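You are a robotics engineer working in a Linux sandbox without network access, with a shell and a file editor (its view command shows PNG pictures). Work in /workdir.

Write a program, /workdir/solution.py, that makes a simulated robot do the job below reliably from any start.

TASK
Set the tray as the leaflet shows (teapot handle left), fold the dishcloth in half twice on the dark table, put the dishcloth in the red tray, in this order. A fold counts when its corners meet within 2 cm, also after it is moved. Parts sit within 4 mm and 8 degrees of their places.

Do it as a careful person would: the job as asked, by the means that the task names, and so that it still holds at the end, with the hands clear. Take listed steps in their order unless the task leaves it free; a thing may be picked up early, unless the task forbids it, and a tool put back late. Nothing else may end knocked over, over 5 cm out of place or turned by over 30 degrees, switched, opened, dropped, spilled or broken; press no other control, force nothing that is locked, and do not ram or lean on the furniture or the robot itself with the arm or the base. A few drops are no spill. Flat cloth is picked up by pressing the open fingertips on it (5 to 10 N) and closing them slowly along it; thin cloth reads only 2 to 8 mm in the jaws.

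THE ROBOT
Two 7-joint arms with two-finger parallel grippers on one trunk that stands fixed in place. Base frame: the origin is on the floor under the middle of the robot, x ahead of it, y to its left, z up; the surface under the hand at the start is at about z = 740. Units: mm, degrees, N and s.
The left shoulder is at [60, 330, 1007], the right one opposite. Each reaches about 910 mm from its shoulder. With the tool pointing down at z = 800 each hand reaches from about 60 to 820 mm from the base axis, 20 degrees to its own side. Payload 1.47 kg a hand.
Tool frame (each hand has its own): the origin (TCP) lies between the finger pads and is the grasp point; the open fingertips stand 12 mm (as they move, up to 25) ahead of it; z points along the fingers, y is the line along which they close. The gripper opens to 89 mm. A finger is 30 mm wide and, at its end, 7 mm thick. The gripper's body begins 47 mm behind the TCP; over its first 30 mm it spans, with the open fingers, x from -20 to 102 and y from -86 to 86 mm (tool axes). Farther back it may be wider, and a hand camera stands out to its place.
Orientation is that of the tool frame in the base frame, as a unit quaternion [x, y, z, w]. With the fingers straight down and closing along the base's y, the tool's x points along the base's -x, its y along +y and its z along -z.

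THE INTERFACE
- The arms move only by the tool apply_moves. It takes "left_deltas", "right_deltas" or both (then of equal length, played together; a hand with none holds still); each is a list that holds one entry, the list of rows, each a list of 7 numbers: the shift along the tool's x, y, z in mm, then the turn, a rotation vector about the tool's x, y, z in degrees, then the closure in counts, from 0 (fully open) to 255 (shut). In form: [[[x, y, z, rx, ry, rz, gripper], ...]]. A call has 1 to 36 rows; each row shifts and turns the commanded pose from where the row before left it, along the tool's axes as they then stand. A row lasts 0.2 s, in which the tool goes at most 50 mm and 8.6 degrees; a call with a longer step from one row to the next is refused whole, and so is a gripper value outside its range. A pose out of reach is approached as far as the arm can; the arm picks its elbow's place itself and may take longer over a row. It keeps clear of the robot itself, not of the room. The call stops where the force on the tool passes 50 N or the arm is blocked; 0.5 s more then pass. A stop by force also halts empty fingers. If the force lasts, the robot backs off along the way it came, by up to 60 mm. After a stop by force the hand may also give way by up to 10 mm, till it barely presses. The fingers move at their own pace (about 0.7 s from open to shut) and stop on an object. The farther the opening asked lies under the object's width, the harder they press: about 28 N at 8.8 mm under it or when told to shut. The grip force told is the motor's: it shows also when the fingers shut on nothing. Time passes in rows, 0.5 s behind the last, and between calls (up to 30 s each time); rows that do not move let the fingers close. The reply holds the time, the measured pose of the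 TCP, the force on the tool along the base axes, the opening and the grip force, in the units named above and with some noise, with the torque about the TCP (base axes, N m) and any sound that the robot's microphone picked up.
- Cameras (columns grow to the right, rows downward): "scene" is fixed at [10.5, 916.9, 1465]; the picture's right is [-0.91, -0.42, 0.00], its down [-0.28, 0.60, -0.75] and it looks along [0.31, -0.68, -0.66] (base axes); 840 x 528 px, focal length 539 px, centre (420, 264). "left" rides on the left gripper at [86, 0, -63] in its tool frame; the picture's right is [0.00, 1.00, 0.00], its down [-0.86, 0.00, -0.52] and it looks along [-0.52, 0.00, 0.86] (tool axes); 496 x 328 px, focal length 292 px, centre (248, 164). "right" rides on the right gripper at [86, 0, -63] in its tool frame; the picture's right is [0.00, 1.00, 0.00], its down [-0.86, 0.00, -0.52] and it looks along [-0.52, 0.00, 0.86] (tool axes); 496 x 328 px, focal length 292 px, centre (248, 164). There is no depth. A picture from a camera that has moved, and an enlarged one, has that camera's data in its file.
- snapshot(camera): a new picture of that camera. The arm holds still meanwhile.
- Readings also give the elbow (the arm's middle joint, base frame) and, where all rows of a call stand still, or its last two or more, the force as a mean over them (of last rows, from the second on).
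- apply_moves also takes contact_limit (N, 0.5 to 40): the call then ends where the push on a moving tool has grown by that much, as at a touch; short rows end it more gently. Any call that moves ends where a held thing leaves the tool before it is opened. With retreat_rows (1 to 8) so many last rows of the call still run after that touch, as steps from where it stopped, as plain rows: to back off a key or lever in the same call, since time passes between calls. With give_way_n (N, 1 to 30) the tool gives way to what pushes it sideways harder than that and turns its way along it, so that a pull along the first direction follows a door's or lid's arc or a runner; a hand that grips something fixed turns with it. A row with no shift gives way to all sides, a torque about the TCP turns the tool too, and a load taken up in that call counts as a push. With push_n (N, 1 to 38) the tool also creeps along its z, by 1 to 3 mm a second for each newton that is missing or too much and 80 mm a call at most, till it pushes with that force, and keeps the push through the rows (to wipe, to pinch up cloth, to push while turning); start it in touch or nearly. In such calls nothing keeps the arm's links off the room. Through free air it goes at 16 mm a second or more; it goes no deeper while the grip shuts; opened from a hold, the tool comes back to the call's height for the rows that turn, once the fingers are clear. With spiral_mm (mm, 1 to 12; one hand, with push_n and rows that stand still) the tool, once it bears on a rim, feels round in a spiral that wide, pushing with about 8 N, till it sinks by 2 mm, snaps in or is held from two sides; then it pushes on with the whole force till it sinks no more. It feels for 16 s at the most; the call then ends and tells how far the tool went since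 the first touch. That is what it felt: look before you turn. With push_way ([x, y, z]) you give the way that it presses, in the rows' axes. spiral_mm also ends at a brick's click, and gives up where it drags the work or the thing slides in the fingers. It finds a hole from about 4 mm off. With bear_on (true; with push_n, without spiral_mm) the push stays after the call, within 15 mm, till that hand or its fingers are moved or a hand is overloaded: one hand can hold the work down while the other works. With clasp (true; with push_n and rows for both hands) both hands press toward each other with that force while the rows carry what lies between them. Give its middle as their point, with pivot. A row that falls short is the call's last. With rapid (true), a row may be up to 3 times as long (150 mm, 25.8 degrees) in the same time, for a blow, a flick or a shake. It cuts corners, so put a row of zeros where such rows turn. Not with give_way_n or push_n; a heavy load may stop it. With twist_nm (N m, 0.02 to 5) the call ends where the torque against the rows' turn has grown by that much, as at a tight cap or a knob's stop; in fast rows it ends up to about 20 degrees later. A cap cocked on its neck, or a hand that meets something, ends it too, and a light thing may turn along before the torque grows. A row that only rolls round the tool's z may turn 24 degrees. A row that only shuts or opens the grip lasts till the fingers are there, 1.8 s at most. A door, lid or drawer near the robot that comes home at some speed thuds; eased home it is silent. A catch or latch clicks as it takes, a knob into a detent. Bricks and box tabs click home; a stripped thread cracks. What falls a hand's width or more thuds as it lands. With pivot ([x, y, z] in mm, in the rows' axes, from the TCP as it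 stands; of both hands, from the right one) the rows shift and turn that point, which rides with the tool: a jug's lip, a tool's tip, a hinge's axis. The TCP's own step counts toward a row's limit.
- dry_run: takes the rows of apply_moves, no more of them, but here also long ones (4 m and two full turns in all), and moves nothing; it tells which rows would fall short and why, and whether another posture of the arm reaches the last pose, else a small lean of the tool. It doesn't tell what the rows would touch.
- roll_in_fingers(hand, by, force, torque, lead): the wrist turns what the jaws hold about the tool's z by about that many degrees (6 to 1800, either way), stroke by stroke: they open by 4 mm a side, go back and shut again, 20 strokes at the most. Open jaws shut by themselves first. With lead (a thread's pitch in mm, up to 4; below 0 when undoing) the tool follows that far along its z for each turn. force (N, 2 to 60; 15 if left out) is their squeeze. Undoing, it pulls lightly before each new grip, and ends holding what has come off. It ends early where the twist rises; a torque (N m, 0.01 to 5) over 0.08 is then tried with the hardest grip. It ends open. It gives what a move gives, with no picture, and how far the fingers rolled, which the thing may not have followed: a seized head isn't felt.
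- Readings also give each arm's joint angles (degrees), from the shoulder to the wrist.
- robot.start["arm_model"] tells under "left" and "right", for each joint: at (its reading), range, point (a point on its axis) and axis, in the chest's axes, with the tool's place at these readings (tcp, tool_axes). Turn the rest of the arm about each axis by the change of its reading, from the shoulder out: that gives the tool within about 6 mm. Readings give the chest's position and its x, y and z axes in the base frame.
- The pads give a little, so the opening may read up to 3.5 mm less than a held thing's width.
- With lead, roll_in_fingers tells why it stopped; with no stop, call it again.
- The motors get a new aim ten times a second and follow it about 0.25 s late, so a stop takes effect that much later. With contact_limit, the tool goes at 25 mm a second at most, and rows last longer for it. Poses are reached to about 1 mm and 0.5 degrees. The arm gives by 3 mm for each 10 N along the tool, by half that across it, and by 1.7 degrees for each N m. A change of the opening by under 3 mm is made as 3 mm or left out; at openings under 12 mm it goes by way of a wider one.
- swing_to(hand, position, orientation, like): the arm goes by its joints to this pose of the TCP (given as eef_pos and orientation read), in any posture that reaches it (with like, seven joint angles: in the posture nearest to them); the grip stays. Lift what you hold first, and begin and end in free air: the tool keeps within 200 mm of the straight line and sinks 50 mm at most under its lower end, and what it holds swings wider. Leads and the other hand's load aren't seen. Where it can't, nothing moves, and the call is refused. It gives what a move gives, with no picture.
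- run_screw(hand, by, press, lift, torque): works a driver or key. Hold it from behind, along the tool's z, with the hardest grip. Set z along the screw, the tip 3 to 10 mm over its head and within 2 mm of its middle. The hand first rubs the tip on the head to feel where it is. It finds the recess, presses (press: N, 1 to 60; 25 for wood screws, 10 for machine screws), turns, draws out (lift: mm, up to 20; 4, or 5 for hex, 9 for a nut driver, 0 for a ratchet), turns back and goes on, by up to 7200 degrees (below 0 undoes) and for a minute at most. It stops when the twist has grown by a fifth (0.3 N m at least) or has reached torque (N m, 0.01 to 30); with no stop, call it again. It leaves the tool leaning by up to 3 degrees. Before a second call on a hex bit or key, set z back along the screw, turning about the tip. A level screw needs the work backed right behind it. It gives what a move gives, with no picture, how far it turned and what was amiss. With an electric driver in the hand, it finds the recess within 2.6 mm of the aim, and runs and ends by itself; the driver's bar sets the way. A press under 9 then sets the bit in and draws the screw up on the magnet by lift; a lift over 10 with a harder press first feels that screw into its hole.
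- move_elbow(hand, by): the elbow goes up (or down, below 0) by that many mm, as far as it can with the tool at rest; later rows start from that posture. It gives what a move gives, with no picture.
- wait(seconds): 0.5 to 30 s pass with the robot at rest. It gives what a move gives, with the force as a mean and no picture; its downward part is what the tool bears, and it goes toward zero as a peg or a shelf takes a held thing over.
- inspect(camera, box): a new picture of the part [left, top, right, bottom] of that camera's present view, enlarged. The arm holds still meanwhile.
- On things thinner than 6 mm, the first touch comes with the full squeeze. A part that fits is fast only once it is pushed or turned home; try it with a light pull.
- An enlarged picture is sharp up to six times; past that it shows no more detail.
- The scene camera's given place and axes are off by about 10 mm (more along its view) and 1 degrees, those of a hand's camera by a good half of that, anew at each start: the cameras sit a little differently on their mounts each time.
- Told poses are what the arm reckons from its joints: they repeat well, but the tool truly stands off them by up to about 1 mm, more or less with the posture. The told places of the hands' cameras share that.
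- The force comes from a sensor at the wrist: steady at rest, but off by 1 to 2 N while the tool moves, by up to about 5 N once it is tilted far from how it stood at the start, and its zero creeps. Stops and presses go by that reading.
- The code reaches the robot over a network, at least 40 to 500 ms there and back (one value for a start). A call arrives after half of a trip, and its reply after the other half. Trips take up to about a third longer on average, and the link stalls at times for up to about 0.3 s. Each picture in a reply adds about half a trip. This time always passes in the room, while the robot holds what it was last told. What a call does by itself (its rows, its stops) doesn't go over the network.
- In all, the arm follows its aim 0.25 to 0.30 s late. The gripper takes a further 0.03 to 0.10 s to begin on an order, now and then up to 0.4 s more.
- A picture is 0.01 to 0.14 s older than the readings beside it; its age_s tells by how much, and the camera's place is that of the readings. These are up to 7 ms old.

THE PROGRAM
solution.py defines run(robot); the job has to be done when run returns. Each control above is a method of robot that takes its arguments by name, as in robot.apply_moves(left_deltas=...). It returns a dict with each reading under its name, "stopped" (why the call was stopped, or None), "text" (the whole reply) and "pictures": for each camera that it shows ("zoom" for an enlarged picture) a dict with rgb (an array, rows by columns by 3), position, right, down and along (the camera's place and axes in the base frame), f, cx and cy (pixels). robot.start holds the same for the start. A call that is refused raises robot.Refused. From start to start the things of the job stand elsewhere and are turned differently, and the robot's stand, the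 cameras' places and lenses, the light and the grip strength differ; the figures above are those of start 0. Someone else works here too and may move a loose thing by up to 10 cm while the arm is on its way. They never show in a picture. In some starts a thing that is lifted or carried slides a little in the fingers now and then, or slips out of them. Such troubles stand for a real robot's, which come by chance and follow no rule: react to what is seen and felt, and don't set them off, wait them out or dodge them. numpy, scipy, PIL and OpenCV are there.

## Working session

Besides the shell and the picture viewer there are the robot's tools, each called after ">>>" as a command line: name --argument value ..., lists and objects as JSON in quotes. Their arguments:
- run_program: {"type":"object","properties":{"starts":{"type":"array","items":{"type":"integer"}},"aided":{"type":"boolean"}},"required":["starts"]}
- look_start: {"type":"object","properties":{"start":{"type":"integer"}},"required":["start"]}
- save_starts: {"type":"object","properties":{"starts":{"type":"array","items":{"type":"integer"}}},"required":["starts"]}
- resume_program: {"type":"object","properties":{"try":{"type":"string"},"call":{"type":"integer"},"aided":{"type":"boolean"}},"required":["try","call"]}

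Start 0 reads:
time_s: 0.0
left_eef_pos: [402.7, 362.9, 1054.2]
left_orientation: [-0.001, 1.0, 0.001, 0.0]
left_force: [0.0, 0.0, 0.0]
left_ft_torque: [0.0, 0.0, 0.0]
left_gripper_width: 88.9
left_finger_force: 0.0
left_joint angles: [-51.3, -33.8, 34.7, 127.0, 18.6, 82.1, 156.1]
left_elbow: [4.0, 212.0, 1275.1]
right_eef_pos: [461.1, -41.3, 983.8]
right_orientation: [-0.001, 1.0, 0.0, 0.0]
right_force: [0.0, 0.0, 0.0]
right_ft_torque: [0.0, 0.0, 0.0]
right_gripper_width: 88.9
right_finger_force: 0.0
right_joint angles: [21.0, 4.1, 15.2, 109.4, -1.2, 66.6, -143.4]
right_elbow: [121.9, -291.0, 1295.9]
chest position: [-0.1, -0.0, 1007.1]
chest axes: [[1.0, 0.0004, 0.0], [-0.0004, 1.0, 0.0], [0.0, 0.0, 1.0]]
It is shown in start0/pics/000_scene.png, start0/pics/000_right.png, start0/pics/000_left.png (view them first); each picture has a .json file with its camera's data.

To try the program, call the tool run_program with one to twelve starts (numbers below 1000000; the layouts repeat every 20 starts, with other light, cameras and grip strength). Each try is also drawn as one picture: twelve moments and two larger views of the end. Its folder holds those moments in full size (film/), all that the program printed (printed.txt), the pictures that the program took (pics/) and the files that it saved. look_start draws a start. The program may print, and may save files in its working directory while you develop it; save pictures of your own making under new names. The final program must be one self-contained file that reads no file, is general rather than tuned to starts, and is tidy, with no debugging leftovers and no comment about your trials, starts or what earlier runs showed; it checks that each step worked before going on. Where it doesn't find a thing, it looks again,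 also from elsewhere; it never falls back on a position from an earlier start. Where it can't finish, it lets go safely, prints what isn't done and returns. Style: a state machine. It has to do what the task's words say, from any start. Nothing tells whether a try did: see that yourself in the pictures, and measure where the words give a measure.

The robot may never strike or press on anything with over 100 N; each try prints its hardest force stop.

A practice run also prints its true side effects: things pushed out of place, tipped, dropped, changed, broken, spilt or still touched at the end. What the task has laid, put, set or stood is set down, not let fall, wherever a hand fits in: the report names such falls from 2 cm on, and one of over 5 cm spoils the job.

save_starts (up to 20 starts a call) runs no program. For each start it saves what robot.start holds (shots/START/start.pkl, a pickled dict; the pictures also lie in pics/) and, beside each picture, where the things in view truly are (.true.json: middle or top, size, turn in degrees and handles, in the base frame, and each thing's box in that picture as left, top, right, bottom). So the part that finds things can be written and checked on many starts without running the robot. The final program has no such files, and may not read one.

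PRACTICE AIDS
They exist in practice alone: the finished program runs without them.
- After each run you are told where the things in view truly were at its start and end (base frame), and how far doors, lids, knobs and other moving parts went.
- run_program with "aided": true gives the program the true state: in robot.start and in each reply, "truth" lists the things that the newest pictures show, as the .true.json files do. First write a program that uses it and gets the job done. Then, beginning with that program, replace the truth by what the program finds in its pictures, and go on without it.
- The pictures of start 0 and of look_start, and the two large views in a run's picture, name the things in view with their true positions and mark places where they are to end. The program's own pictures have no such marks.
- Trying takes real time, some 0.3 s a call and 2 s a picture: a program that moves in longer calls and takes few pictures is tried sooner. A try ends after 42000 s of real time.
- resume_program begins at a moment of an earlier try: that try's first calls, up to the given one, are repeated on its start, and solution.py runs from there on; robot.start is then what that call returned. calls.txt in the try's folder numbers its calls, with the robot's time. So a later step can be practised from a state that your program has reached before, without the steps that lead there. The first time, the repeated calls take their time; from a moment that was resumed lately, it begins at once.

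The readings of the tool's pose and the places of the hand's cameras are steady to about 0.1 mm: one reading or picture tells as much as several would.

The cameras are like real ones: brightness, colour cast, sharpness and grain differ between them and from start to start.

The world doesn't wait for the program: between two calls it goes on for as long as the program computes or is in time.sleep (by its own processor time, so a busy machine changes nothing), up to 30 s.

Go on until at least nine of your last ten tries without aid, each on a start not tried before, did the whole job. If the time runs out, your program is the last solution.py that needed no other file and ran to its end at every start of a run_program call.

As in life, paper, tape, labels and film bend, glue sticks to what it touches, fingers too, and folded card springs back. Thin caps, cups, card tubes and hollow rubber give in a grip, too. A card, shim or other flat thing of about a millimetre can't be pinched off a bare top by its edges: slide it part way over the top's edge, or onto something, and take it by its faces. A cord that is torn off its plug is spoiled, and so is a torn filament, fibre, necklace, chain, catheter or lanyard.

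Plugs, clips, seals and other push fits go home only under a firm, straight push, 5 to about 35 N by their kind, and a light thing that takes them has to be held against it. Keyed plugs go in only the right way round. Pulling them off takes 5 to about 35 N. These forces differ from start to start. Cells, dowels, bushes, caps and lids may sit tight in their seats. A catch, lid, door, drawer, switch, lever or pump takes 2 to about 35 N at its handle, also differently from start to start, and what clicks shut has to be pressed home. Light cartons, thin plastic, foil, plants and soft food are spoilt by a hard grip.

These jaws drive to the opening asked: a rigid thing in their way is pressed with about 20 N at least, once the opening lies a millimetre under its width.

```bash
cd /workdir; ls -laR . | head -60; cat start0/pics/*.json; nproc; python3 -c "import cv2, scipy, numpy, sys; print(cv2.__version__, scipy.__version__, numpy.__version__, sys.version)"
```

```text
.:
total 16
drwxr-xr-x  4 agent agent 4096 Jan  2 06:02 .
drwxr-xr-x 22 root  root  4096 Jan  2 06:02 ..
drwxr-xr-x  2 agent agent 4096 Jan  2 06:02 pics
drwxr-xr-x  3 agent agent 4096 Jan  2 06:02 start0

./pics:
total 8
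drwxr-xr-x 2 agent agent 4096 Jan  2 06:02 .
drwxr-xr-x 4 agent agent 4096 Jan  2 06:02 ..

./start0:
total 12
drwxr-xr-x 3 agent agent 4096 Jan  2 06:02 .
drwxr-xr-x 4 agent agent 4096 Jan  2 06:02 ..
drwxr-xr-x 2 agent agent 4096 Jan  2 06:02 pics

./start0/pics:
total 1224
drwxr-xr-x 2 agent agent   4096 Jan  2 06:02 .
drwxr-xr-x 3 agent agent   4096 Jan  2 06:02 ..
-rw-r--r-- 1 agent agent    191 Jan  1  1970 000_left.json
-rw-r--r-- 1 agent agent 249032 Jan  1  1970 000_left.png
-rw-r--r-- 1 agent agent    193 Jan  1  1970 000_right.json
-rw-r--r-- 1 agent agent 217263 Jan  1  1970 000_right.png
-rw-r--r-- 1 agent agent    196 Jan  1  1970 000_scene.json
-rw-r--r-- 1 agent agent 757770 Jan  1  1970 000_scene.png
{"position": [315.6, 362.8, 1116.3], "right": [-0.002, 1.0, 0.002], "down": [0.8556, 0.0007, 0.5176], "along": [0.5176, 0.0028, -0.8556], "f": 292.1, "cx": 248.0, "cy": 164.0, "age_s": 0.088}{"position": [374.1, -41.7, 1047.0], "right": [-0.0016, 1.0, 0.0014], "down": [0.8557, 0.0006, 0.5175], "along": [0.5175, 0.0019, -0.8557], "f": 292.1, "cx": 248.0, "cy": 164.0, "age_s": 0.089}{"position": [10.5, 916.9, 1465.0], "right": [-0.9087, -0.4174, 0.0], "down": [-0.2762, 0.6013, -0.7498], "along": [0.3129, -0.6813, -0.6617], "f": 538.8, "cx": 420.0, "cy": 264.0, "age_s": 0.109}2
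4.12.0 1.16.1 2.3.5 3.13.15 (main, Aug  5 2026, 12:25:43) [GCC 15.3.0]
```

View /workdir/start0/pics/000_scene.png

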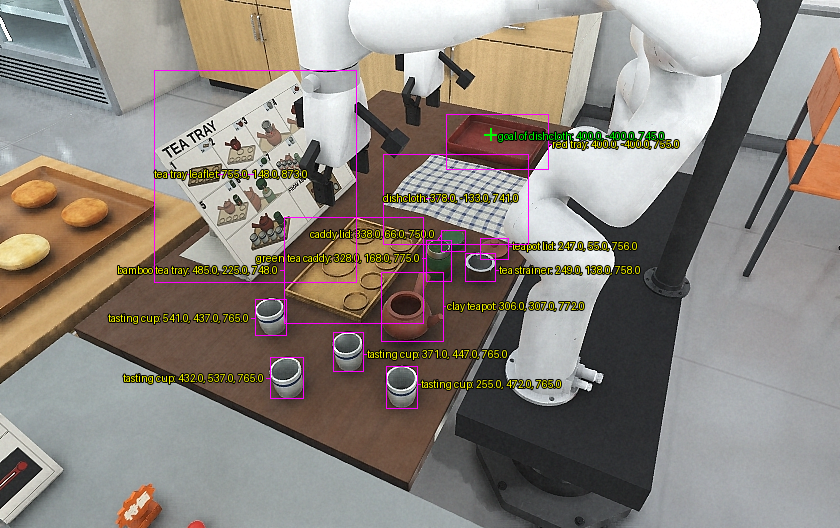

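View /workdir/start0/pics/000_right.png

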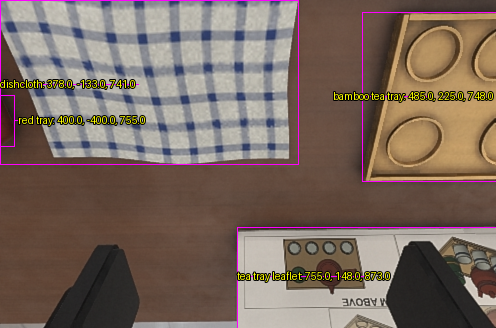

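View /workdir/start0/pics/000_left.png

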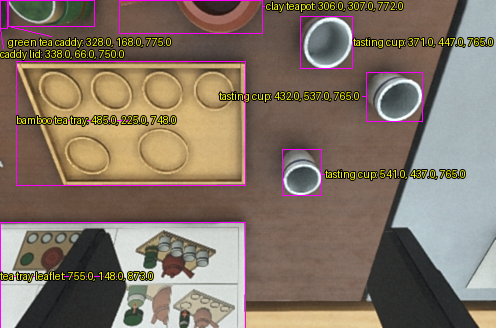

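>>> save_starts --starts '[0,1,2,3,4,5,6,7,8,9,10,11,12,13,14,15,16,17,18,19]'

```text
shots/0: start.pkl, pics/000_scene.true.json, pics/000_right.true.json, pics/000_left.true.json
shots/1: start.pkl, pics/000_scene.true.json, pics/000_right.true.json, pics/000_left.true.json
shots/2: start.pkl, pics/000_scene.true.json, pics/000_right.true.json, pics/000_left.true.json
shots/3: start.pkl, pics/000_scene.true.json, pics/000_right.true.json, pics/000_left.true.json
shots/4: start.pkl, pics/000_scene.true.json, pics/000_right.true.json, pics/000_left.true.json
shots/5: start.pkl, pics/000_scene.true.json, pics/000_right.true.json, pics/000_left.true.json
shots/6: start.pkl, pics/000_scene.true.json, pics/000_right.true.json, pics/000_left.true.json
shots/7: start.pkl, pics/000_scene.true.json, pics/000_right.true.json, pics/000_left.true.json
shots/8: start.pkl, pics/000_scene.true.json, pics/000_right.true.json, pics/000_left.true.json
shots/9: start.pkl, pics/000_scene.true.json, pics/000_right.true.json, pics/000_left.true.json
shots/10: start.pkl, pics/000_scene.true.json, pics/000_right.true.json, pics/000_left.true.json
shots/11: start.pkl, pics/000_scene.true.json, pics/000_right.true.json, pics/000_left.true.json
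shots/12: start.pkl, pics/000_scene.true.json, pics/000_right.true.json, pics/000_left.true.json
shots/13: start.pkl, pics/000_scene.true.json, pics/000_right.true.json, pics/000_left.true.json
shots/14: start.pkl, pics/000_scene.true.json, pics/000_right.true.json, pics/000_left.true.json
shots/15: start.pkl, pics/000_scene.true.json, pics/000_right.true.json, pics/000_left.true.json
shots/16: start.pkl, pics/000_scene.true.json, pics/000_right.true.json, pics/000_left.true.json
shots/17: start.pkl, pics/000_scene.true.json, pics/000_right.true.json, pics/000_left.true.json
shots/18: start.pkl, pics/000_scene.true.json, pics/000_right.true.json, pics/000_left.true.json
shots/19: start.pkl, pics/000_scene.true.json, pics/000_right.true.json, pics/000_left.true.json
```

```bash
cd /workdir; ls -R shots | head -30; cat shots/0/pics/*scene.true.json
```

```text
shots:
0
1
10
11
12
13
14
15
16
17
18
19
2
3
4
5
6
7
8
9

shots/0:
pics
start.pkl

shots/0/pics:
000_left.json
000_left.png
000_left.true.json
{"time_s": 0.0, "things": [{"name": "clay teapot", "centre": [306.0, 307.0, 772.0], "size": [117.0, 141.0, 64.0], "yaw": 4.0, "tilt": 0, "foot_top_z": [740.0, 804.0], "box": [381, 272, 443, 341]}, {"name": "tea strainer", "centre": [249.0, 138.0, 758.0], "size": [59.0, 59.0, 36.0], "yaw": 90.0, "tilt": 0, "foot_top_z": [740.0, 776.0], "box": [465, 253, 495, 281]}, {"name": "teapot lid", "centre": [247.0, 55.0, 756.0], "size": [59.0, 59.0, 32.0], "yaw": 78.0, "tilt": 0, "foot_top_z": [740.0, 772.0], "box": [480, 238, 508, 259]}, {"name": "green tea caddy", "centre": [328.0, 168.0, 775.0], "size": [51.0, 51.0, 70.0], "yaw": 87.0, "tilt": 0, "foot_top_z": [740.0, 810.0], "box": [426, 240, 451, 281]}, {"name": "caddy lid", "centre": [338.0, 66.0, 750.0], "size": [52.0, 52.0, 20.0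], "yaw": 70.0, "tilt": 0, "foot_top_z": [740.0, 760.0], "box": [441, 230, 465, 251]}, {"name": "tasting cup", "centre": [541.0, 437.0, 765.0], "size": [49.0, 48.0, 50.0], "yaw": 134.0, "tilt": 0, "foot_top_z": [740.0, 790.0], "box": [255, 299, 286, 335]}, {"name": "tasting cup", "centre": [255.0, 472.0, 765.0], "size": [49.0, 48.0, 50.0], "yaw": -59.0, "tilt": 0, "foot_top_z": [740.0, 790.0], "box": [386, 366, 417, 408]}, {"name": "tasting cup", "centre": [371.0, 447.0, 765.0], "size": [49.0, 48.0, 50.0], "yaw": 74.0, "tilt": 0, "foot_top_z": [740.0, 790.0], "box": [333, 332, 363, 371]}, {"name": "tasting cup", "centre": [432.0, 537.0, 765.0], "size": [49.0, 48.0, 50.0], "yaw": -119.0, "tilt": 0, "foot_top_z": [740.0, 790.0], "box": [270, 357, 303, 398]}, {"name": "dishcloth", "centre": [378.0, -133.0, 741.0], "corners": [[200.0, -261.0, 741.0], [543.0, -273.0, 741.0], [548.0, 1.0, 742.0], [205.0, 13.0, 741.0]], "top_z": 742.0, "own_corners": [[205.0, 13.0, 741.0], [200.0, -261.0, 741.0], [543.0, -273.0, 741.0], [548.0, 1.0, 742.0]], "lies_open": 1.0, "box": [383, 154, 528, 244]}, {"name": "dark table", "top": [530.0, 0.0, 740.0], "size": [1190.0, 690.0], "yaw": -90.0}, {"name": "towel basket", "top": [400.0, -400.0, 745.0], "size": [190.0, 230.0], "yaw": -90.0}, {"name": "bamboo tea tray", "centre": [485.0, 225.0, 748.0], "size": [270.0, 174.0, 16.0], "yaw": -90.0, "tilt": 0, "foot_top_z": [740.0, 756.0], "box": [284, 217, 423, 323]}, {"name": "tea tray leaflet", "centre": [755.0, 148.0, 873.0], "size": [420.0, 193.0, 265.0], "yaw": -90.0, "tilt": 0, "foot_top_z": [740.0, 1005.0], "box": [154, 70, 356, 282]}, {"name": "red tray", "centre": [400.0, -400.0, 755.0], "size": [200.0, 240.0, 30.0], "yaw": -90.0, "tilt": 0, "foot_top_z": [740.0, 770.0], "box": [446, 114, 548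, 169]}]}
```

```bash
cd /workdir; mkdir -p dev; cat > dev/t1.py <<'E'
import json,pickle,numpy as np,cv2
for s in range(20):
    T=json.load(open(f'shots/{s}/pics/000_scene.true.json'))['things']
    st=pickle.load(open(f'shots/{s}/start.pkl','rb'))
    print('==',s, st['left_eef_pos'],st['right_eef_pos'], st['pictures']['scene']['position'])
    for t in T:
        if 'corners' in t: print('  ',t['name'],t['corners'])
        else: print('  ',t['name'],t.get('centre',t.get('top')),t['size'],t['yaw'])
E
python3 dev/t1.py | head -150
python3 - <<'E'
import pickle
st=pickle.load(open('/workdir/shots/0/start.pkl','rb'))
for k,v in st.items():
    if k!='pictures': print(k,v)
print({k:(v if k!='rgb' else v.shape) for k,v in st['pictures']['left'].items()})
E
```

```text
== 0 [402.7, 362.9, 1054.2] [461.1, -41.3, 983.8] [  10.5  916.9 1465. ]
   clay teapot [306.0, 307.0, 772.0] [117.0, 141.0, 64.0] 4.0
   tea strainer [249.0, 138.0, 758.0] [59.0, 59.0, 36.0] 90.0
   teapot lid [247.0, 55.0, 756.0] [59.0, 59.0, 32.0] 78.0
   green tea caddy [328.0, 168.0, 775.0] [51.0, 51.0, 70.0] 87.0
   caddy lid [338.0, 66.0, 750.0] [52.0, 52.0, 20.0] 70.0
   tasting cup [541.0, 437.0, 765.0] [49.0, 48.0, 50.0] 134.0
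   tasting cup [255.0, 472.0, 765.0] [49.0, 48.0, 50.0] -59.0
   tasting cup [371.0, 447.0, 765.0] [49.0, 48.0, 50.0] 74.0
   tasting cup [432.0, 537.0, 765.0] [49.0, 48.0, 50.0] -119.0
   dishcloth [[200.0, -261.0, 741.0], [543.0, -273.0, 741.0], [548.0, 1.0, 742.0], [205.0, 13.0, 741.0]]
   dark table [530.0, 0.0, 740.0] [1190.0, 690.0] -90.0
   towel basket [400.0, -400.0, 745.0] [190.0, 230.0] -90.0
   bamboo tea tray [485.0, 225.0, 748.0] [270.0, 174.0, 16.0] -90.0
   tea tray leaflet [755.0, 148.0, 873.0] [420.0, 193.0, 265.0] -90.0
   red tray [400.0, -400.0, 755.0] [200.0, 240.0, 30.0] -90.0
== 1 [420.0, 261.2, 1034.1] [489.5, -150.2, 979.0] [ -66.3  784.5 2049.4]
   clay teapot [367.0, 294.0, 772.0] [117.0, 141.0, 64.0] 1.0
   tea strainer [361.0, 162.0, 758.0] [59.0, 59.0, 36.0] 104.0
   teapot lid [327.0, 77.0, 756.0] [59.0, 59.0, 32.0] 90.0
   green tea caddy [452.0, 164.0, 775.0] [51.0, 51.0, 70.0] 94.0
   caddy lid [431.0, 60.0, 750.0] [52.0, 52.0, 20.0] 97.0
   tasting cup [380.0, 542.0, 765.0] [49.0, 48.0, 50.0] 46.0
   tasting cup [772.0, 397.0, 765.0] [49.0, 48.0, 50.0] 54.0
   tasting cup [527.0, 416.0, 765.0] [49.0, 48.0, 50.0] 47.0
   tasting cup [376.0, 451.0, 765.0] [49.0, 48.0, 50.0] -14.0
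   dishcloth [[286.0, 7.0, 741.0], [295.0, -266.0, 741.0], [638.0, -261.0, 741.0], [629.0, 12.0, 742.0]]
   dark table [630.0, 0.0, 740.0] [1190.0, 690.0] -90.0
   towel basket [500.0, -400.0, 745.0] [190.0, 230.0] -90.0
   bamboo tea tray [585.0, 225.0, 748.0] [270.0, 174.0, 16.0] -90.0
   red tray [500.0, -400.0, 755.0] [200.0, 240.0, 30.0] -90.0
== 2 [444.2, 130.5, 1058.8] [500.4, -198.3, 977.8] [ 364.9 1019.3 1284.3]
   clay teapot [375.0, 211.0, 772.0] [117.0, 141.0, 64.0] -2.0
   tea strainer [344.0, 62.0, 758.0] [59.0, 59.0, 36.0] 84.0
   teapot lid [353.0, -33.0, 756.0] [59.0, 59.0, 32.0] 116.0
   green tea caddy [441.0, 55.0, 775.0] [51.0, 51.0, 70.0] 96.0
   caddy lid [507.0, -53.0, 750.0] [52.0, 52.0, 20.0] 87.0
   tasting cup [590.0, 319.0, 765.0] [49.0, 48.0, 50.0] 132.0
   tasting cup [591.0, 431.0, 765.0] [49.0, 48.0, 50.0] -9.0
   tasting cup [502.0, 366.0, 765.0] [49.0, 48.0, 50.0] 27.0
   tasting cup [339.0, 374.0, 765.0] [49.0, 48.0, 50.0] -117.0
   dishcloth [[317.0, -104.0, 741.0], [314.0, -377.0, 741.0], [657.0, -386.0, 741.0], [660.0, -113.0, 742.0]]
   dark table [630.0, -100.0, 740.0] [1190.0, 690.0] -90.0
   towel basket [500.0, -500.0, 745.0] [190.0, 230.0] -90.0
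   bamboo tea tray [585.0, 125.0, 748.0] [270.0, 174.0, 16.0] -90.0
   red tray [500.0, -500.0, 755.0] [200.0, 240.0, 30.0] -90.0
   tea tray leaflet [826.0, 163.0, 873.0] [420.0, 193.0, 265.0] -94.0
== 3 [400.1, 232.5, 1035.5] [445.5, -127.7, 1006.8] [ 149.7 -333.6 1985.4]
   clay teapot [343.0, 243.0, 772.0] [117.0, 141.0, 64.0] 0.0
   tea strainer [280.0, 108.0, 758.0] [59.0, 59.0, 36.0] 87.0
   teapot lid [292.0, 17.0, 756.0] [59.0, 59.0, 32.0] 76.0
   green tea caddy [379.0, 102.0, 775.0] [51.0, 51.0, 70.0] -90.0
   caddy lid [397.0, 19.0, 750.0] [52.0, 52.0, 20.0] 89.0
   tasting cup [561.0, 428.0, 765.0] [49.0, 48.0, 50.0] 93.0
   tasting cup [354.0, 486.0, 765.0] [49.0, 48.0, 50.0] -78.0
   tasting cup [367.0, 405.0, 765.0] [49.0, 48.0, 50.0] -51.0
   tasting cup [637.0, 383.0, 765.0] [49.0, 48.0, 50.0] -152.0
   dishcloth [[320.0, -317.0, 741.0], [663.0, -329.0, 741.0], [668.0, -55.0, 742.0], [325.0, -43.0, 741.0]]
   dark table [580.0, -50.0, 740.0] [1190.0, 690.0] -90.0
   towel basket [450.0, -450.0, 745.0] [190.0, 230.0] -90.0
   bamboo tea tray [535.0, 175.0, 748.0] [270.0, 174.0, 16.0] -90.0
   red tray [450.0, -450.0, 755.0] [200.0, 240.0, 30.0] -90.0
   tea tray leaflet [799.0, 195.0, 873.0] [420.0, 193.0, 265.0] -89.0
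== 4 [365.8, 284.5, 1084.1] [443.0, -135.1, 981.2] [   8.2 1068.7 1077.9]
   clay teapot [306.0, 281.0, 772.0] [117.0, 141.0, 64.0] 1.0
   tea strainer [260.0, 161.0, 758.0] [59.0, 59.0, 36.0] 88.0
   teapot lid [259.0, 69.0, 756.0] [59.0, 59.0, 32.0] 83.0
   green tea caddy [342.0, 138.0, 775.0] [51.0, 51.0, 70.0] 87.0
   caddy lid [339.0, 51.0, 750.0] [52.0, 52.0, 20.0] 96.0
   tasting cup [383.0, 508.0, 765.0] [49.0, 48.0, 50.0] -138.0
   tasting cup [430.0, 421.0, 765.0] [49.0, 48.0, 50.0] 107.0
   tasting cup [284.0, 416.0, 765.0] [49.0, 48.0, 50.0] 106.0
   tasting cup [511.0, 487.0, 765.0] [49.0, 48.0, 50.0] 70.0
   dishcloth [[195.0, 4.0, 741.0], [198.0, -269.0, 741.0], [541.0, -270.0, 741.0], [537.0, 3.0, 742.0]]
   dark table [530.0, 0.0, 740.0] [1190.0, 690.0] -90.0
   red tray [400.0, -400.0, 755.0] [200.0, 240.0, 30.0] -90.0
   bamboo tea tray [485.0, 225.0, 748.0] [270.0, 174.0, 16.0] -90.0
   tea tray leaflet [685.0, 293.0, 873.0] [420.0, 193.0, 265.0] -90.0
== 5 [424.4, 183.9, 1013.0] [431.8, -167.3, 1028.4] [ -13.9 1064.5 1709.1]
   clay teapot [386.0, 216.0, 772.0] [117.0, 141.0, 64.0] -7.0
   tea strainer [338.0, 55.0, 758.0] [59.0, 59.0, 36.0] 78.0
   teapot lid [352.0, -30.0, 756.0] [59.0, 59.0, 32.0] 93.0
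   green tea caddy [577.0, -61.0, 775.0] [51.0, 51.0, 70.0] 97.0
   caddy lid [438.0, 27.0, 750.0] [52.0, 52.0, 20.0] 71.0
   tasting cup [504.0, 313.0, 765.0] [49.0, 48.0, 50.0] 44.0
   tasting cup [345.0, 348.0, 765.0] [49.0, 48.0, 50.0] 137.0
   tasting cup [607.0, 304.0, 765.0] [49.0, 48.0, 50.0] -170.0
   tasting cup [635.0, 379.0, 765.0] [49.0, 48.0, 50.0] -80.0
   dishcloth [[303.0, -96.0, 741.0], [302.0, -369.0, 741.0], [645.0, -376.0, 741.0], [646.0, -103.0, 742.0]]
   dark table [630.0, -100.0, 740.0] [1190.0, 690.0] -90.0
   towel basket [500.0, -500.0, 745.0] [190.0, 230.0] -90.0
   bamboo tea tray [585.0, 125.0, 748.0] [270.0, 174.0, 16.0] -90.0
   red tray [500.0, -500.0, 755.0] [200.0, 240.0, 30.0] -90.0
== 6 [394.1, 242.4, 1076.7] [389.0, -45.8, 1057.7] [ -52.   989.8 1327. ]
   clay teapot [293.0, 293.0, 772.0] [117.0, 141.0, 64.0] 0.0
   tea strainer [292.0, 444.0, 758.0] [59.0, 59.0, 36.0] -4.0
   teapot lid [262.0, 75.0, 756.0] [59.0, 59.0, 32.0] -103.0
   green tea caddy [349.0, 152.0, 775.0] [51.0, 51.0, 70.0] 77.0
   caddy lid [274.0, 165.0, 750.0] [52.0, 52.0, 20.0] 89.0
   tasting cup [631.0, 499.0, 765.0] [49.0, 48.0, 50.0] -167.0
   tasting cup [472.0, 522.0, 765.0] [49.0, 48.0, 50.0] 70.0
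   tasting cup [381.0, 528.0, 765.0] [49.0, 48.0, 50.0] -154.0
   tasting cup [420.0, 424.0, 765.0] [49.0, 48.0, 50.0] 22.0
   dishcloth [[189.0, -3.0, 741.0], [217.0, -275.0, 741.0], [559.0, -244.0, 741.0], [530.0, 28.0, 742.0]]
   dark table [530.0, 0.0, 740.0] [1190.0, 690.0] -90.0
   towel basket [400.0, -400.0, 745.0] [190.0, 230.0] -90.0
   bamboo tea tray [485.0, 225.0, 748.0] [270.0, 174.0, 16.0] -90.0
   tea tray leaflet [701.0, 209.0, 873.0] [420.0, 193.0, 265.0] -87.0
== 7 [426.6, 322.3, 1044.4] [387.3, -59.7, 1054.8] [-233.6 1390.6 2035.8]
   clay teapot [389.0, 343.0, 772.0] [117.0, 141.0, 64.0] -6.0
   tea strainer [338.0, 209.0, 758.0] [59.0, 59.0, 36.0] 98.0
   teapot lid [331.0, 126.0, 756.0] [59.0, 59.0, 32.0] 94.0
   green tea caddy [435.0, 198.0, 775.0] [51.0, 51.0, 70.0] 83.0
   caddy lid [452.0, 122.0, 750.0] [52.0, 52.0, 20.0] 83.0
   tasting cup [645.0, 488.0, 765.0] [49.0, 48.0, 50.0] 62.0
   tasting cup [624.0, 588.0, 765.0] [49.0, 48.0, 50.0] 146.0
   tasting cup [429.0, 483.0, 765.0] [49.0, 48.0, 50.0] -67.0
   tasting cup [451.0, 575.0, 765.0] [49.0, 48.0, 50.0] -150.0
   dishcloth [[349.0, -206.0, 741.0], [691.0, -233.0, 741.0], [707.0, 41.0, 742.0], [365.0, 66.0, 741.0]]
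   dark table [630.0, 50.0, 740.0] [1190.0, 690.0] -90.0
   towel basket [500.0, -350.0, 745.0] [190.0, 230.0] -90.0
   bamboo tea tray [585.0, 275.0, 748.0] [270.0, 174.0, 16.0] -90.0
   red tray [500.0, -350.0, 755.0] [200.0, 240.0, 30.0] -90.0
== 8 [465.8, 387.2, 1014.4] [387.2, -59.0, 1060.6] [ 109.  -189.4 1989.6]
   clay teapot [324.0, 327.0, 772.0] [117.0, 141.0, 64.0] -3.0
   tea strainer [302.0, 192.0, 758.0] [59.0, 59.0, 36.0] 75.0
   teapot lid [299.0, 106.0, 756.0] [59.0, 59.0, 32.0] 96.0
   green tea caddy [401.0, 210.0, 775.0] [51.0, 51.0, 70.0] 91.0
   caddy lid [417.0, 93.0, 750.0] [52.0, 52.0, 20.0] -84.0
   tasting cup [323.0, 465.0, 765.0] [49.0, 48.0, 50.0] 72.0
   tasting cup [492.0, 542.0, 765.0] [49.0, 48.0, 50.0] -27.0
   tasting cup [629.0, 555.0, 765.0] [49.0, 48.0, 50.0] 134.0
   tasting cup [429.0, 456.0, 765.0] [49.0, 48.0, 50.0] -8.0
   dishcloth [[251.0, 57.0, 741.0], [248.0, -217.0, 741.0], [591.0, -227.0, 741.0], [594.0, 47.0, 742.0]]
   dark table [580.0, 50.0, 740.0] [1190.0, 690.0] -90.0
   towel basket [450.0, -350.0, 745.0] [190.0, 230.0] -90.0
   bamboo tea tray [535.0, 275.0, 748.0] [270.0, 174.0, 16.0] -90.0
   tea tray leaflet [762.0, 263.0, 873.0] [420.0, 193.0, 265.0] -84.0
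   red tray [450.0, -350.0, 755.0] [200.0, 240.0, 30.0] -90.0
== 9 [392.4, 245.1, 1053.5] [388.2, -52.1, 1084.6] [ -64.   966.7 1265.7]
   clay teapot [340.0, 283.0, 772.0] [117.0, 141.0, 64.0] -3.0
   tea strainer [321.0, 150.0, 758.0] [59.0, 59.0, 36.0] 110.0
   teapot lid [314.0, 62.0, 756.0] [59.0, 59.0, 32.0] 93.0
   green tea caddy [405.0, 152.0, 775.0] [51.0, 51.0, 70.0] 87.0
   caddy lid [400.0, 66.0, 750.0] [52.0, 52.0, 20.0] 94.0
   tasting cup [390.0, 400.0, 765.0] [49.0, 48.0, 50.0] 94.0
   tasting cup [598.0, 442.0, 765.0] [49.0, 48.0, 50.0] -101.0
   tasting cup [514.0, 423.0, 765.0] [49.0, 48.0, 50.0] -13.0
   tasting cup [469.0, 545.0, 765.0] [49.0, 48.0, 50.0] -31.0
   dishcloth [[254.0, 0.0, 741.0], [266.0, -273.0, 741.0], [609.0, -264.0, 741.0], [597.0, 9.0, 742.0]]
stopped None
text time_s: 0.0
left_eef_pos: [402.7, 362.9, 1054.2]
left_orientation: [-0.001, 1.0, 0.001, 0.0]
left_force: [0.0, 0.0, 0.0]
left_ft_torque: [0.0, 0.0, 0.0]
left_gripper_width: 88.9
left_finger_force: 0.0
left_joint angles: [-51.3, -33.8, 34.7, 127.0, 18.6, 82.1, 156.1]
left_elbow: [4.0, 212.0, 1275.1]
right_eef_pos: [461.1, -41.3, 983.8]
right_orientation: [-0.001, 1.0, 0.0, 0.0]
right_force: [0.0, 0.0, 0.0]
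right_ft_torque: [0.0, 0.0, 0.0]
right_gripper_width: 88.9
right_finger_force: 0.0
right_joint angles: [21.0, 4.1, 15.2, 109.4, -1.2, 66.6, -143.4]
right_elbow: [121.9, -291.0, 1295.9]
chest position: [-0.1, -0.0, 1007.1]
chest axes: [[1.0, 0.0004, 0.0], [-0.0004, 1.0, 0.0], [0.0, 0.0, 1.0]]
time_s 0.0
left_eef_pos [402.7, 362.9, 1054.2]
left_orientation [-0.001, 1.0, 0.001, 0.0]
left_force [0.0, 0.0, 0.0]
left_ft_torque [0.0, 0.0, 0.0]
left_gripper_width 88.9
left_finger_force 0.0
left_joint angles [-51.3, -33.8, 34.7, 127.0, 18.6, 82.1, 156.1]
left_elbow [4.0, 212.0, 1275.1]
right_eef_pos [461.1, -41.3, 983.8]
right_orientation [-0.001, 1.0, 0.0, 0.0]
right_force [0.0, 0.0, 0.0]
right_ft_torque [0.0, 0.0, 0.0]
right_gripper_width 88.9
right_finger_force 0.0
right_joint angles [21.0, 4.1, 15.2, 109.4, -1.2, 66.6, -143.4]
right_elbow [121.9, -291.0, 1295.9]
chest position [-0.1, -0.0, 1007.1]
chest axes [[1.0, 0.0004, 0.0], [-0.0004, 1.0, 0.0], [0.0, 0.0, 1.0]]
arm_model {'left': {'at': [-51.26, -33.76, 34.67, 127.04, 18.56, 82.13, 156.07], 'range': [[-175.0, 175.0], [-116.0, 118.0], [-175.0, 175.0], [-3.0, 181.0], [-175.0, 175.0], [-95.0, 178.0], [-175.0, 175.0]], 'point': [[60.0, 330.0, 0.0], [60.0, 330.0, 0.0], [-41.9, 203.0, 243.6], [3.9, 212.3, 267.6], [333.1, 331.7, 293.8], [333.1, 331.7, 293.8], [402.6, 362.7, 196.9]], 'axis': [[0.0, 0.0, -1.0], [-0.78, 0.6258, 0.0], [0.3478, 0.4335, -0.8313], [-0.3456, 0.8835, 0.3162], [-0.9052, -0.4027, 0.1359], [-0.4063, 0.9137, 0.0008], [-0.0006, -0.0011, 1.0]], 'slides': [False, False, False, False, False, False, False], 'tcp': [402.6, 362.8, 47.1], 'tool_axes': [[-1.0, -0.0008, -0.0006], [-0.0008, 1.0, 0.0011], [0.0006, 0.0011, -1.0]]}, 'right': {'at': [20.98, 4.14, 15.22, 109.42, -1.19, 66.56, -143.4], 'range': [[-175.0, 175.0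], [-116.0, 118.0], [-175.0, 175.0], [-3.0, 181.0], [-175.0, 175.0], [-95.0, 178.0], [-175.0, 175.0]], 'point': [[60.0, -330.0, 0.0], [60.0, -330.0, 0.0], [79.8, -322.4, 292.2], [122.0, -291.5, 288.6], [399.9, -86.8, 223.6], [399.9, -86.8, 223.6], [460.9, -41.5, 126.7]], 'axis': [[0.0, 0.0, 1.0], [-0.3581, 0.9337, 0.0], [0.0674, 0.0259, 0.9974], [-0.59, 0.8072, 0.019], [0.7364, 0.5476, -0.3973], [-0.5967, 0.8025, -0.0001], [0.0005, 0.0003, -1.0]], 'slides': [False, False, False, False, False, False, False], 'tcp': [461.0, -41.4, -23.1], 'tool_axes': [[-1.0, -0.0006, -0.0005], [-0.0006, 1.0, 0.0003], [0.0005, 0.0003, -1.0]]}}
{'position': array([ 315.6,  362.8, 1116.3]), 'right': array([-0.002,  1.   ,  0.002]), 'down': array([8.556e-01, 7.000e-04, 5.176e-01]), 'along': array([ 0.5176,  0.0028, -0.8556]), 'f': 292.1, 'cx': 248.0, 'cy': 164.0, 'age_s': 0.088, 'rgb': (328, 496, 3)}Exception ignored on flushing sys.stdout:
BrokenPipeError: [Errno 32] Broken pipe
```

```bash
cd /workdir; python3 - <<'E'
import cv2,numpy as np
for g in range(4):
    ims=[cv2.imread(f'shots/{s}/pics/000_scene.png') for s in range(g*6,min(20,g*6+6))]
    while len(ims)<6: ims.append(np.zeros_like(ims[0]))
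    cv2.imwrite(f'dev/m{g}.png',np.vstack([np.hstack(ims[i:i+2]) for i in (0,2,4)]))
E
```

```text
(no output)
```

View /workdir/dev/m0.png

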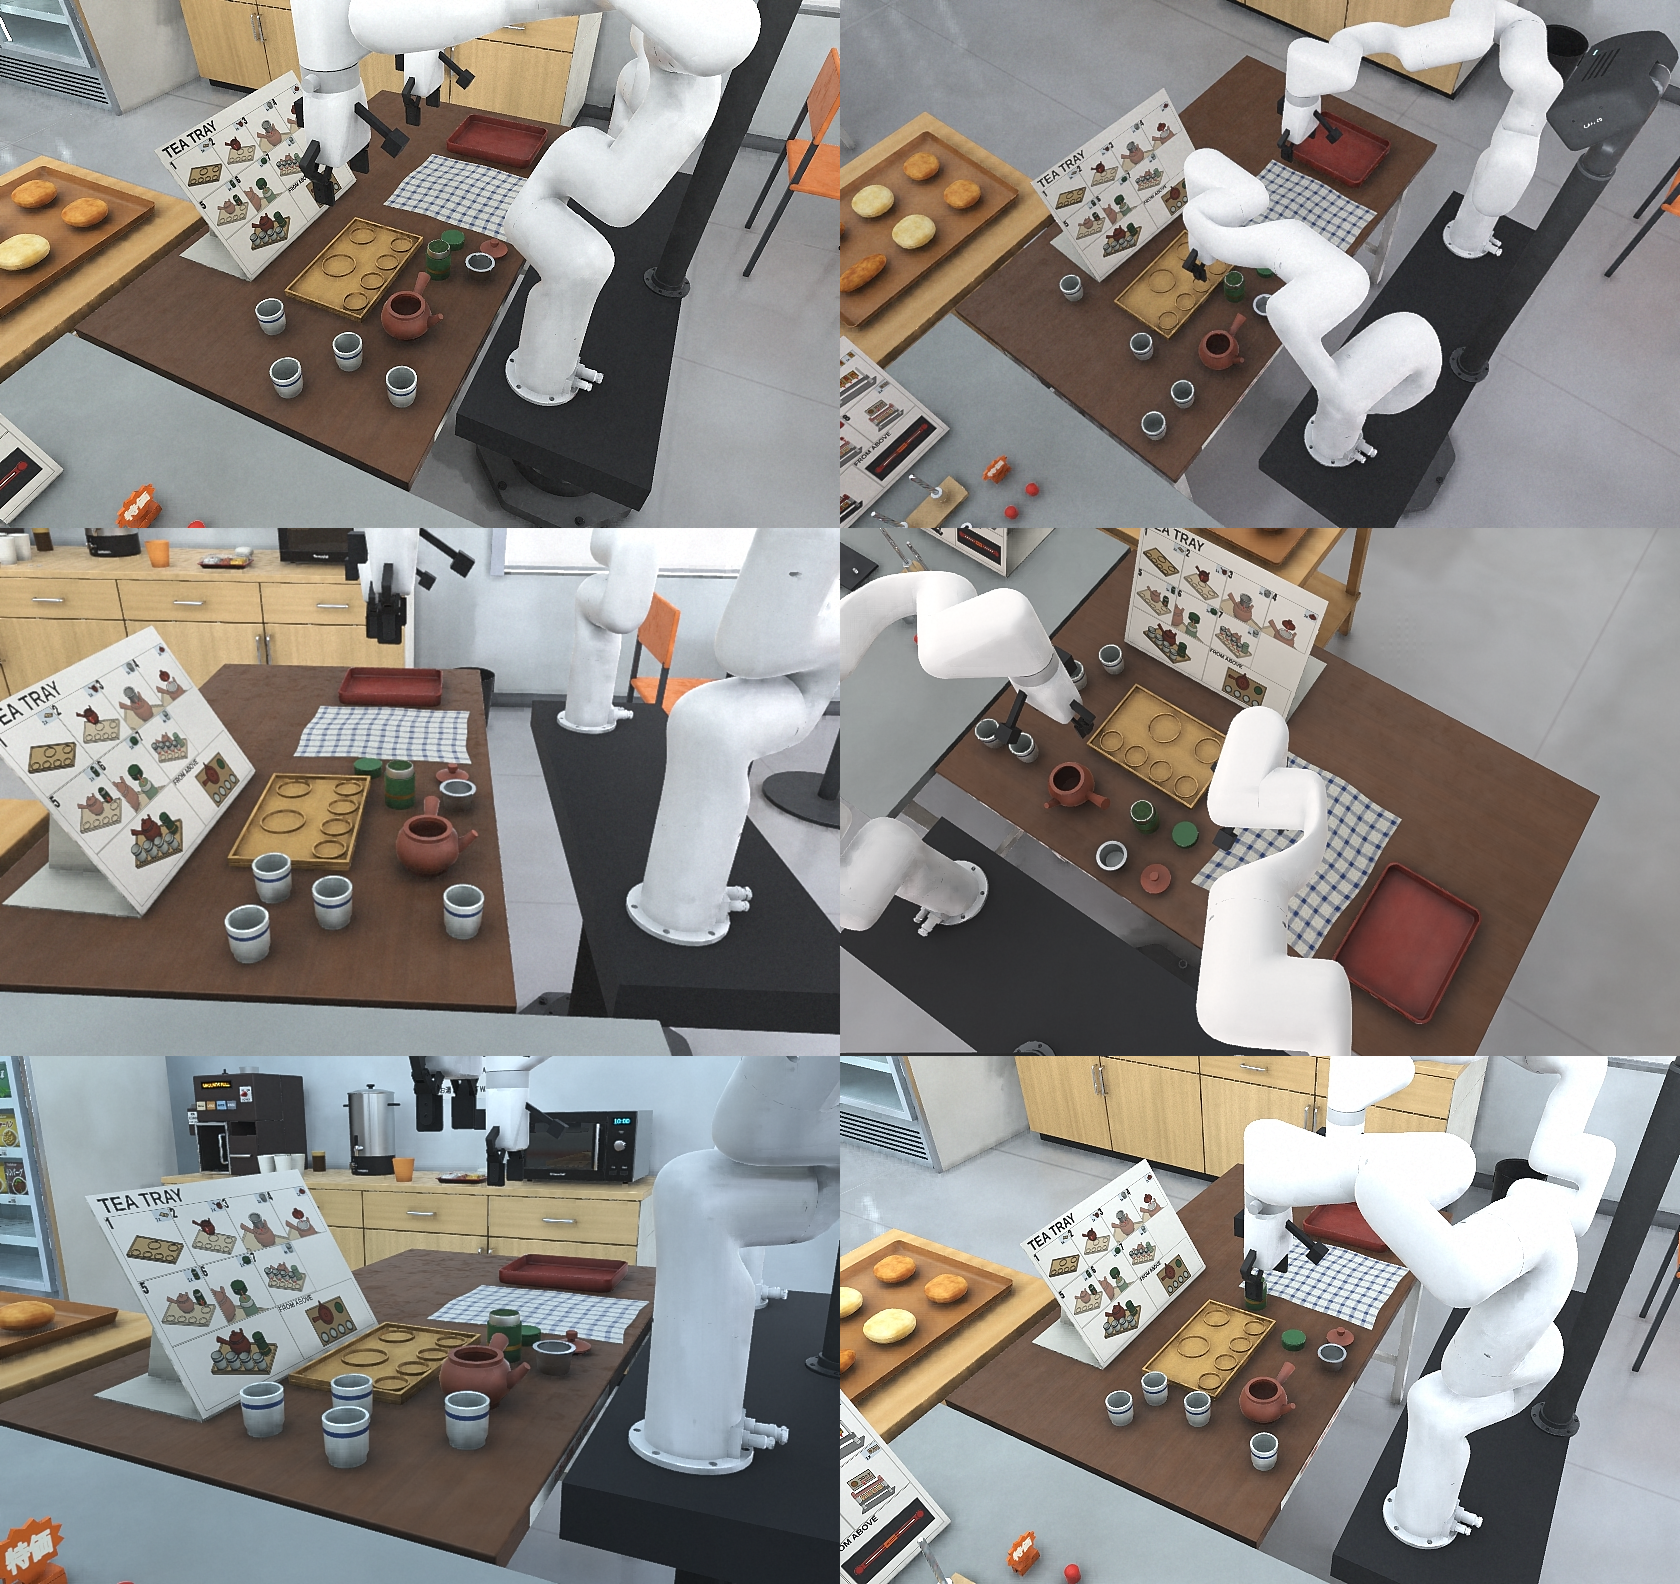

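```bash
cd /workdir; cat > dev/t1.py <<'E'
import json,pickle,numpy as np,cv2
for s in range(20):
    D={}
    for cam in ('scene','left','right'):
        for t in json.load(open(f'shots/{s}/pics/000_{cam}.true.json'))['things']:
            D[(t['name'],str(t.get('centre',t.get('top'))))]=t
    st=pickle.load(open(f'shots/{s}/start.pkl','rb'))
    print('==',s, st['left_eef_pos'],st['right_eef_pos'], st['pictures']['scene']['position'], st['chest position'], st['pictures']['left']['f'],st['pictures']['right']['f'])
    o=''
    for t in D.values():
        if 'corners' in t: o+=f" cloth{[[int(c[0]),int(c[1])] for c in t['corners']]}"
        else:
            c=t.get('centre',t.get('top'))
            o+=f" {t['name'].replace('tasting ','').replace('tea ','')}({c[0]:.0f},{c[1]:.0f}"+(f";{t['yaw']:.0f})" if t['name'] in('clay teapot','bamboo tea tray','tea tray leaflet','red tray') else ')')
    print(o)
E
python3 dev/t1.py
```

```text
== 0 [402.7, 362.9, 1054.2] [461.1, -41.3, 983.8] [  10.5  916.9 1465. ] [-0.1, -0.0, 1007.1] 292.1 292.1
 clay teapot(306,307;4) strainer(249,138) teapot lid(247,55) green caddy(328,168) caddy lid(338,66) cup(541,437) cup(255,472) cup(371,447) cup(432,537) cloth[[200, -261], [543, -273], [548, 1], [205, 13]] dark table(530,0) towel basket(400,-400) bamboo tray(485,225;-90) tray leaflet(755,148;-90) red tray(400,-400;-90)
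== 1 [420.0, 261.2, 1034.1] [489.5, -150.2, 979.0] [ -66.3  784.5 2049.4] [-0.1, -0.1, 1007.1] 292.1 292.1
 clay teapot(367,294;1) strainer(361,162) teapot lid(327,77) green caddy(452,164) caddy lid(431,60) cup(380,542) cup(772,397) cup(527,416) cup(376,451) cloth[[286, 7], [295, -266], [638, -261], [629, 12]] dark table(630,0) towel basket(500,-400) bamboo tray(585,225;-90) red tray(500,-400;-90)
== 2 [444.2, 130.5, 1058.8] [500.4, -198.3, 977.8] [ 364.9 1019.3 1284.3] [0.0, 0.1, 1006.9] 292.1 292.1
 clay teapot(375,211;-2) strainer(344,62) teapot lid(353,-33) green caddy(441,55) caddy lid(507,-53) cup(590,319) cup(591,431) cup(502,366) cup(339,374) cloth[[317, -104], [314, -377], [657, -386], [660, -113]] dark table(630,-100) towel basket(500,-500) bamboo tray(585,125;-90) red tray(500,-500;-90) tray leaflet(826,163;-94)
== 3 [400.1, 232.5, 1035.5] [445.5, -127.7, 1006.8] [ 149.7 -333.6 1985.4] [-0.1, -0.0, 1007.0] 292.1 292.1
 clay teapot(343,243;0) strainer(280,108) teapot lid(292,17) green caddy(379,102) caddy lid(397,19) cup(561,428) cup(354,486) cup(367,405) cup(637,383) cloth[[320, -317], [663, -329], [668, -55], [325, -43]] dark table(580,-50) towel basket(450,-450) bamboo tray(535,175;-90) red tray(450,-450;-90) tray leaflet(799,195;-89)
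== 4 [365.8, 284.5, 1084.1] [443.0, -135.1, 981.2] [   8.2 1068.7 1077.9] [-0.0, -0.0, 1006.9] 292.1 292.1
 clay teapot(306,281;1) strainer(260,161) teapot lid(259,69) green caddy(342,138) caddy lid(339,51) cup(383,508) cup(430,421) cup(284,416) cup(511,487) cloth[[195, 4], [198, -269], [541, -270], [537, 3]] dark table(530,0) red tray(400,-400;-90) bamboo tray(485,225;-90) tray leaflet(685,293;-90)
== 5 [424.4, 183.9, 1013.0] [431.8, -167.3, 1028.4] [ -13.9 1064.5 1709.1] [0.1, 0.0, 1007.1] 292.1 292.1
 clay teapot(386,216;-7) strainer(338,55) teapot lid(352,-30) green caddy(577,-61) caddy lid(438,27) cup(504,313) cup(345,348) cup(607,304) cup(635,379) cloth[[303, -96], [302, -369], [645, -376], [646, -103]] dark table(630,-100) towel basket(500,-500) bamboo tray(585,125;-90) red tray(500,-500;-90)
== 6 [394.1, 242.4, 1076.7] [389.0, -45.8, 1057.7] [ -52.   989.8 1327. ] [-0.0, 0.1, 1007.0] 292.1 292.1
 clay teapot(293,293;0) strainer(292,444) teapot lid(262,75) green caddy(349,152) caddy lid(274,165) cup(631,499) cup(472,522) cup(381,528) cup(420,424) cloth[[189, -3], [217, -275], [559, -244], [530, 28]] dark table(530,0) towel basket(400,-400) bamboo tray(485,225;-90) tray leaflet(701,209;-87)
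== 7 [426.6, 322.3, 1044.4] [387.3, -59.7, 1054.8] [-233.6 1390.6 2035.8] [-0.0, 0.2, 1006.9] 292.1 292.1
 clay teapot(389,343;-6) strainer(338,209) teapot lid(331,126) green caddy(435,198) caddy lid(452,122) cup(645,488) cup(624,588) cup(429,483) cup(451,575) cloth[[349, -206], [691, -233], [707, 41], [365, 66]] dark table(630,50) towel basket(500,-350) bamboo tray(585,275;-90) red tray(500,-350;-90)
== 8 [465.8, 387.2, 1014.4] [387.2, -59.0, 1060.6] [ 109.  -189.4 1989.6] [-0.1, 0.1, 1007.1] 292.1 292.1
 clay teapot(324,327;-3) strainer(302,192) teapot lid(299,106) green caddy(401,210) caddy lid(417,93) cup(323,465) cup(492,542) cup(629,555) cup(429,456) cloth[[251, 57], [248, -217], [591, -227], [594, 47]] dark table(580,50) towel basket(450,-350) bamboo tray(535,275;-90) tray leaflet(762,263;-84) red tray(450,-350;-90)
== 9 [392.4, 245.1, 1053.5] [388.2, -52.1, 1084.6] [ -64.   966.7 1265.7] [0.0, 0.2, 1007.2] 292.1 292.1
 clay teapot(340,283;-3) strainer(321,150) teapot lid(314,62) green caddy(405,152) caddy lid(400,66) cup(390,400) cup(598,442) cup(514,423) cup(469,545) cloth[[254, 0], [266, -273], [609, -264], [597, 9]] dark table(580,0) towel basket(450,-400) bamboo tray(535,225;-90)
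== 10 [441.5, 433.3, 1056.9] [494.6, -17.4, 1009.0] [ -61.9 -515.5 1767.8] [0.2, 0.1, 1007.1] 292.1 292.1
 clay teapot(274,381;-10) strainer(231,251) teapot lid(244,170) green caddy(549,506) caddy lid(341,224) cup(314,514) cup(650,605) cup(459,543) cup(344,623) cloth[[243, 98], [261, -175], [604, -158], [586, 115]] dark table(530,100) towel basket(400,-300) bamboo tray(485,325;-90) tray leaflet(721,326;-96) red tray(400,-300;-90)
== 11 [385.8, 254.5, 1084.2] [390.1, -35.4, 1061.2] [ 266.  -919.5 1502.1] [-0.1, 0.1, 1007.1] 292.1 292.1
 clay teapot(415,356;-3) strainer(331,190) teapot lid(345,109) green caddy(442,223) caddy lid(576,94) cup(613,477) cup(518,539) cup(681,586) cup(411,516) cloth[[292, -218], [634, -228], [638, 45], [296, 56]] dark table(630,50) towel basket(500,-350) bamboo tray(585,275;-90)
== 12 [476.9, 405.0, 1020.1] [543.6, -32.0, 1045.5] [  45.5  986.  1465.5] [0.1, -0.1, 1007.0] 292.1 292.1
 clay teapot(309,373;-1) strainer(246,188) teapot lid(267,101) green caddy(342,191) caddy lid(350,109) cup(265,505) cup(435,468) cup(454,573) cup(639,484) cloth[[191, -205], [533, -221], [541, 53], [199, 68]] dark table(530,50) towel basket(400,-350) bamboo tray(485,275;-90) tray leaflet(752,202;-87)
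== 13 [444.8, 128.2, 1002.4] [414.2, -205.5, 1051.5] [ 217.8 -937.6 1679.1] [0.0, 0.0, 1007.0] 292.1 292.1
 clay teapot(390,189;8) strainer(340,51) teapot lid(352,-31) green caddy(459,329) caddy lid(443,-57) cup(448,44) cup(720,437) cup(565,303) cup(360,340) cloth[[333, -352], [676, -365], [681, -92], [339, -79]] dark table(630,-100) towel basket(500,-500) bamboo tray(585,125;-90) tray leaflet(807,31;-84) red tray(500,-500;-90)
== 14 [540.2, 344.2, 1003.3] [380.2, -93.2, 1071.8] [  32.3  224.2 1988.1] [-0.0, 0.1, 1006.9] 292.1 292.1
 clay teapot(271,303;4) strainer(247,175) teapot lid(251,65) green caddy(336,170) caddy lid(352,73) cup(304,457) cup(396,458) cup(493,534) cup(624,448) cloth[[211, -268], [554, -279], [559, -6], [216, 5]] dark table(530,0) towel basket(400,-400) bamboo tray(485,225;-90) tray leaflet(719,121;-100) red tray(400,-400;-90)
== 15 [487.3, 446.2, 995.7] [460.6, -46.6, 1027.4] [-213.5 1411.5 1138. ] [-0.0, -0.0, 1007.0] 292.1 292.1
 clay teapot(361,380;1) strainer(326,255) teapot lid(287,166) green caddy(311,520) caddy lid(401,169) cup(461,614) cup(621,515) cup(395,517) cup(562,624) cloth[[302, -152], [644, -184], [664, 89], [323, 120]] dark table(580,100) towel basket(450,-300) bamboo tray(535,325;-90) red tray(450,-300;-90) tray leaflet(782,252;-87)
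== 16 [392.2, 245.5, 1073.6] [452.7, -95.9, 1023.7] [-200.9 1808.  2321.9] [0.0, -0.0, 1006.9] 292.1 292.1
 clay teapot(411,280;-1) strainer(344,159) teapot lid(352,78) green caddy(447,143) caddy lid(433,55) cup(353,433) cup(583,520) cup(582,414) cup(445,468) cloth[[346, 1], [359, -272], [702, -261], [689, 12]] dark table(630,0) bamboo tray(585,225;-90) red tray(500,-400;-90)
== 17 [406.7, 221.3, 1081.7] [450.7, -105.0, 998.5] [  48.4 1059.3 1197.6] [0.2, -0.2, 1007.2] 292.1 292.1
 clay teapot(321,373;178) strainer(252,240) teapot lid(259,61) green caddy(300,145) caddy lid(342,68) cup(366,505) cup(478,514) cup(460,422) cup(706,375) cloth[[260, 12], [261, -261], [605, -265], [603, 9]] dark table(530,0) towel basket(400,-400) bamboo tray(485,225;-90) tray leaflet(718,90;-96) red tray(400,-400;-90)
== 18 [624.8, 226.5, 976.4] [421.7, -191.6, 1063.9] [  152.6 -1031.1  1484.8] [0.1, 0.1, 1006.9] 292.1 292.1
 clay teapot(393,223;-93) strainer(355,73) teapot lid(366,-45) green caddy(455,119) caddy lid(442,-32) cup(500,327) cup(337,438) cup(567,440) cup(484,415) cloth[[287, -356], [630, -379], [643, -105], [301, -83]] dark table(630,-100) towel basket(500,-500) bamboo tray(585,125;-90) tray leaflet(824,104;-81) red tray(500,-500;-90)
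== 19 [412.5, 210.4, 1049.2] [439.7, -146.0, 1053.0] [ 168.3 -248.8 1994.8] [-0.0, 0.1, 1006.8] 292.1 292.1
 clay teapot(387,286;165) strainer(362,157) teapot lid(331,69) green caddy(448,158) caddy lid(415,41) cup(335,411) cup(352,527) cup(557,455) cup(702,424) cloth[[311, -253], [654, -264], [659, 9], [316, 20]] dark table(630,0) towel basket(500,-400) bamboo tray(585,225;-90) red tray(500,-400;-90)
```

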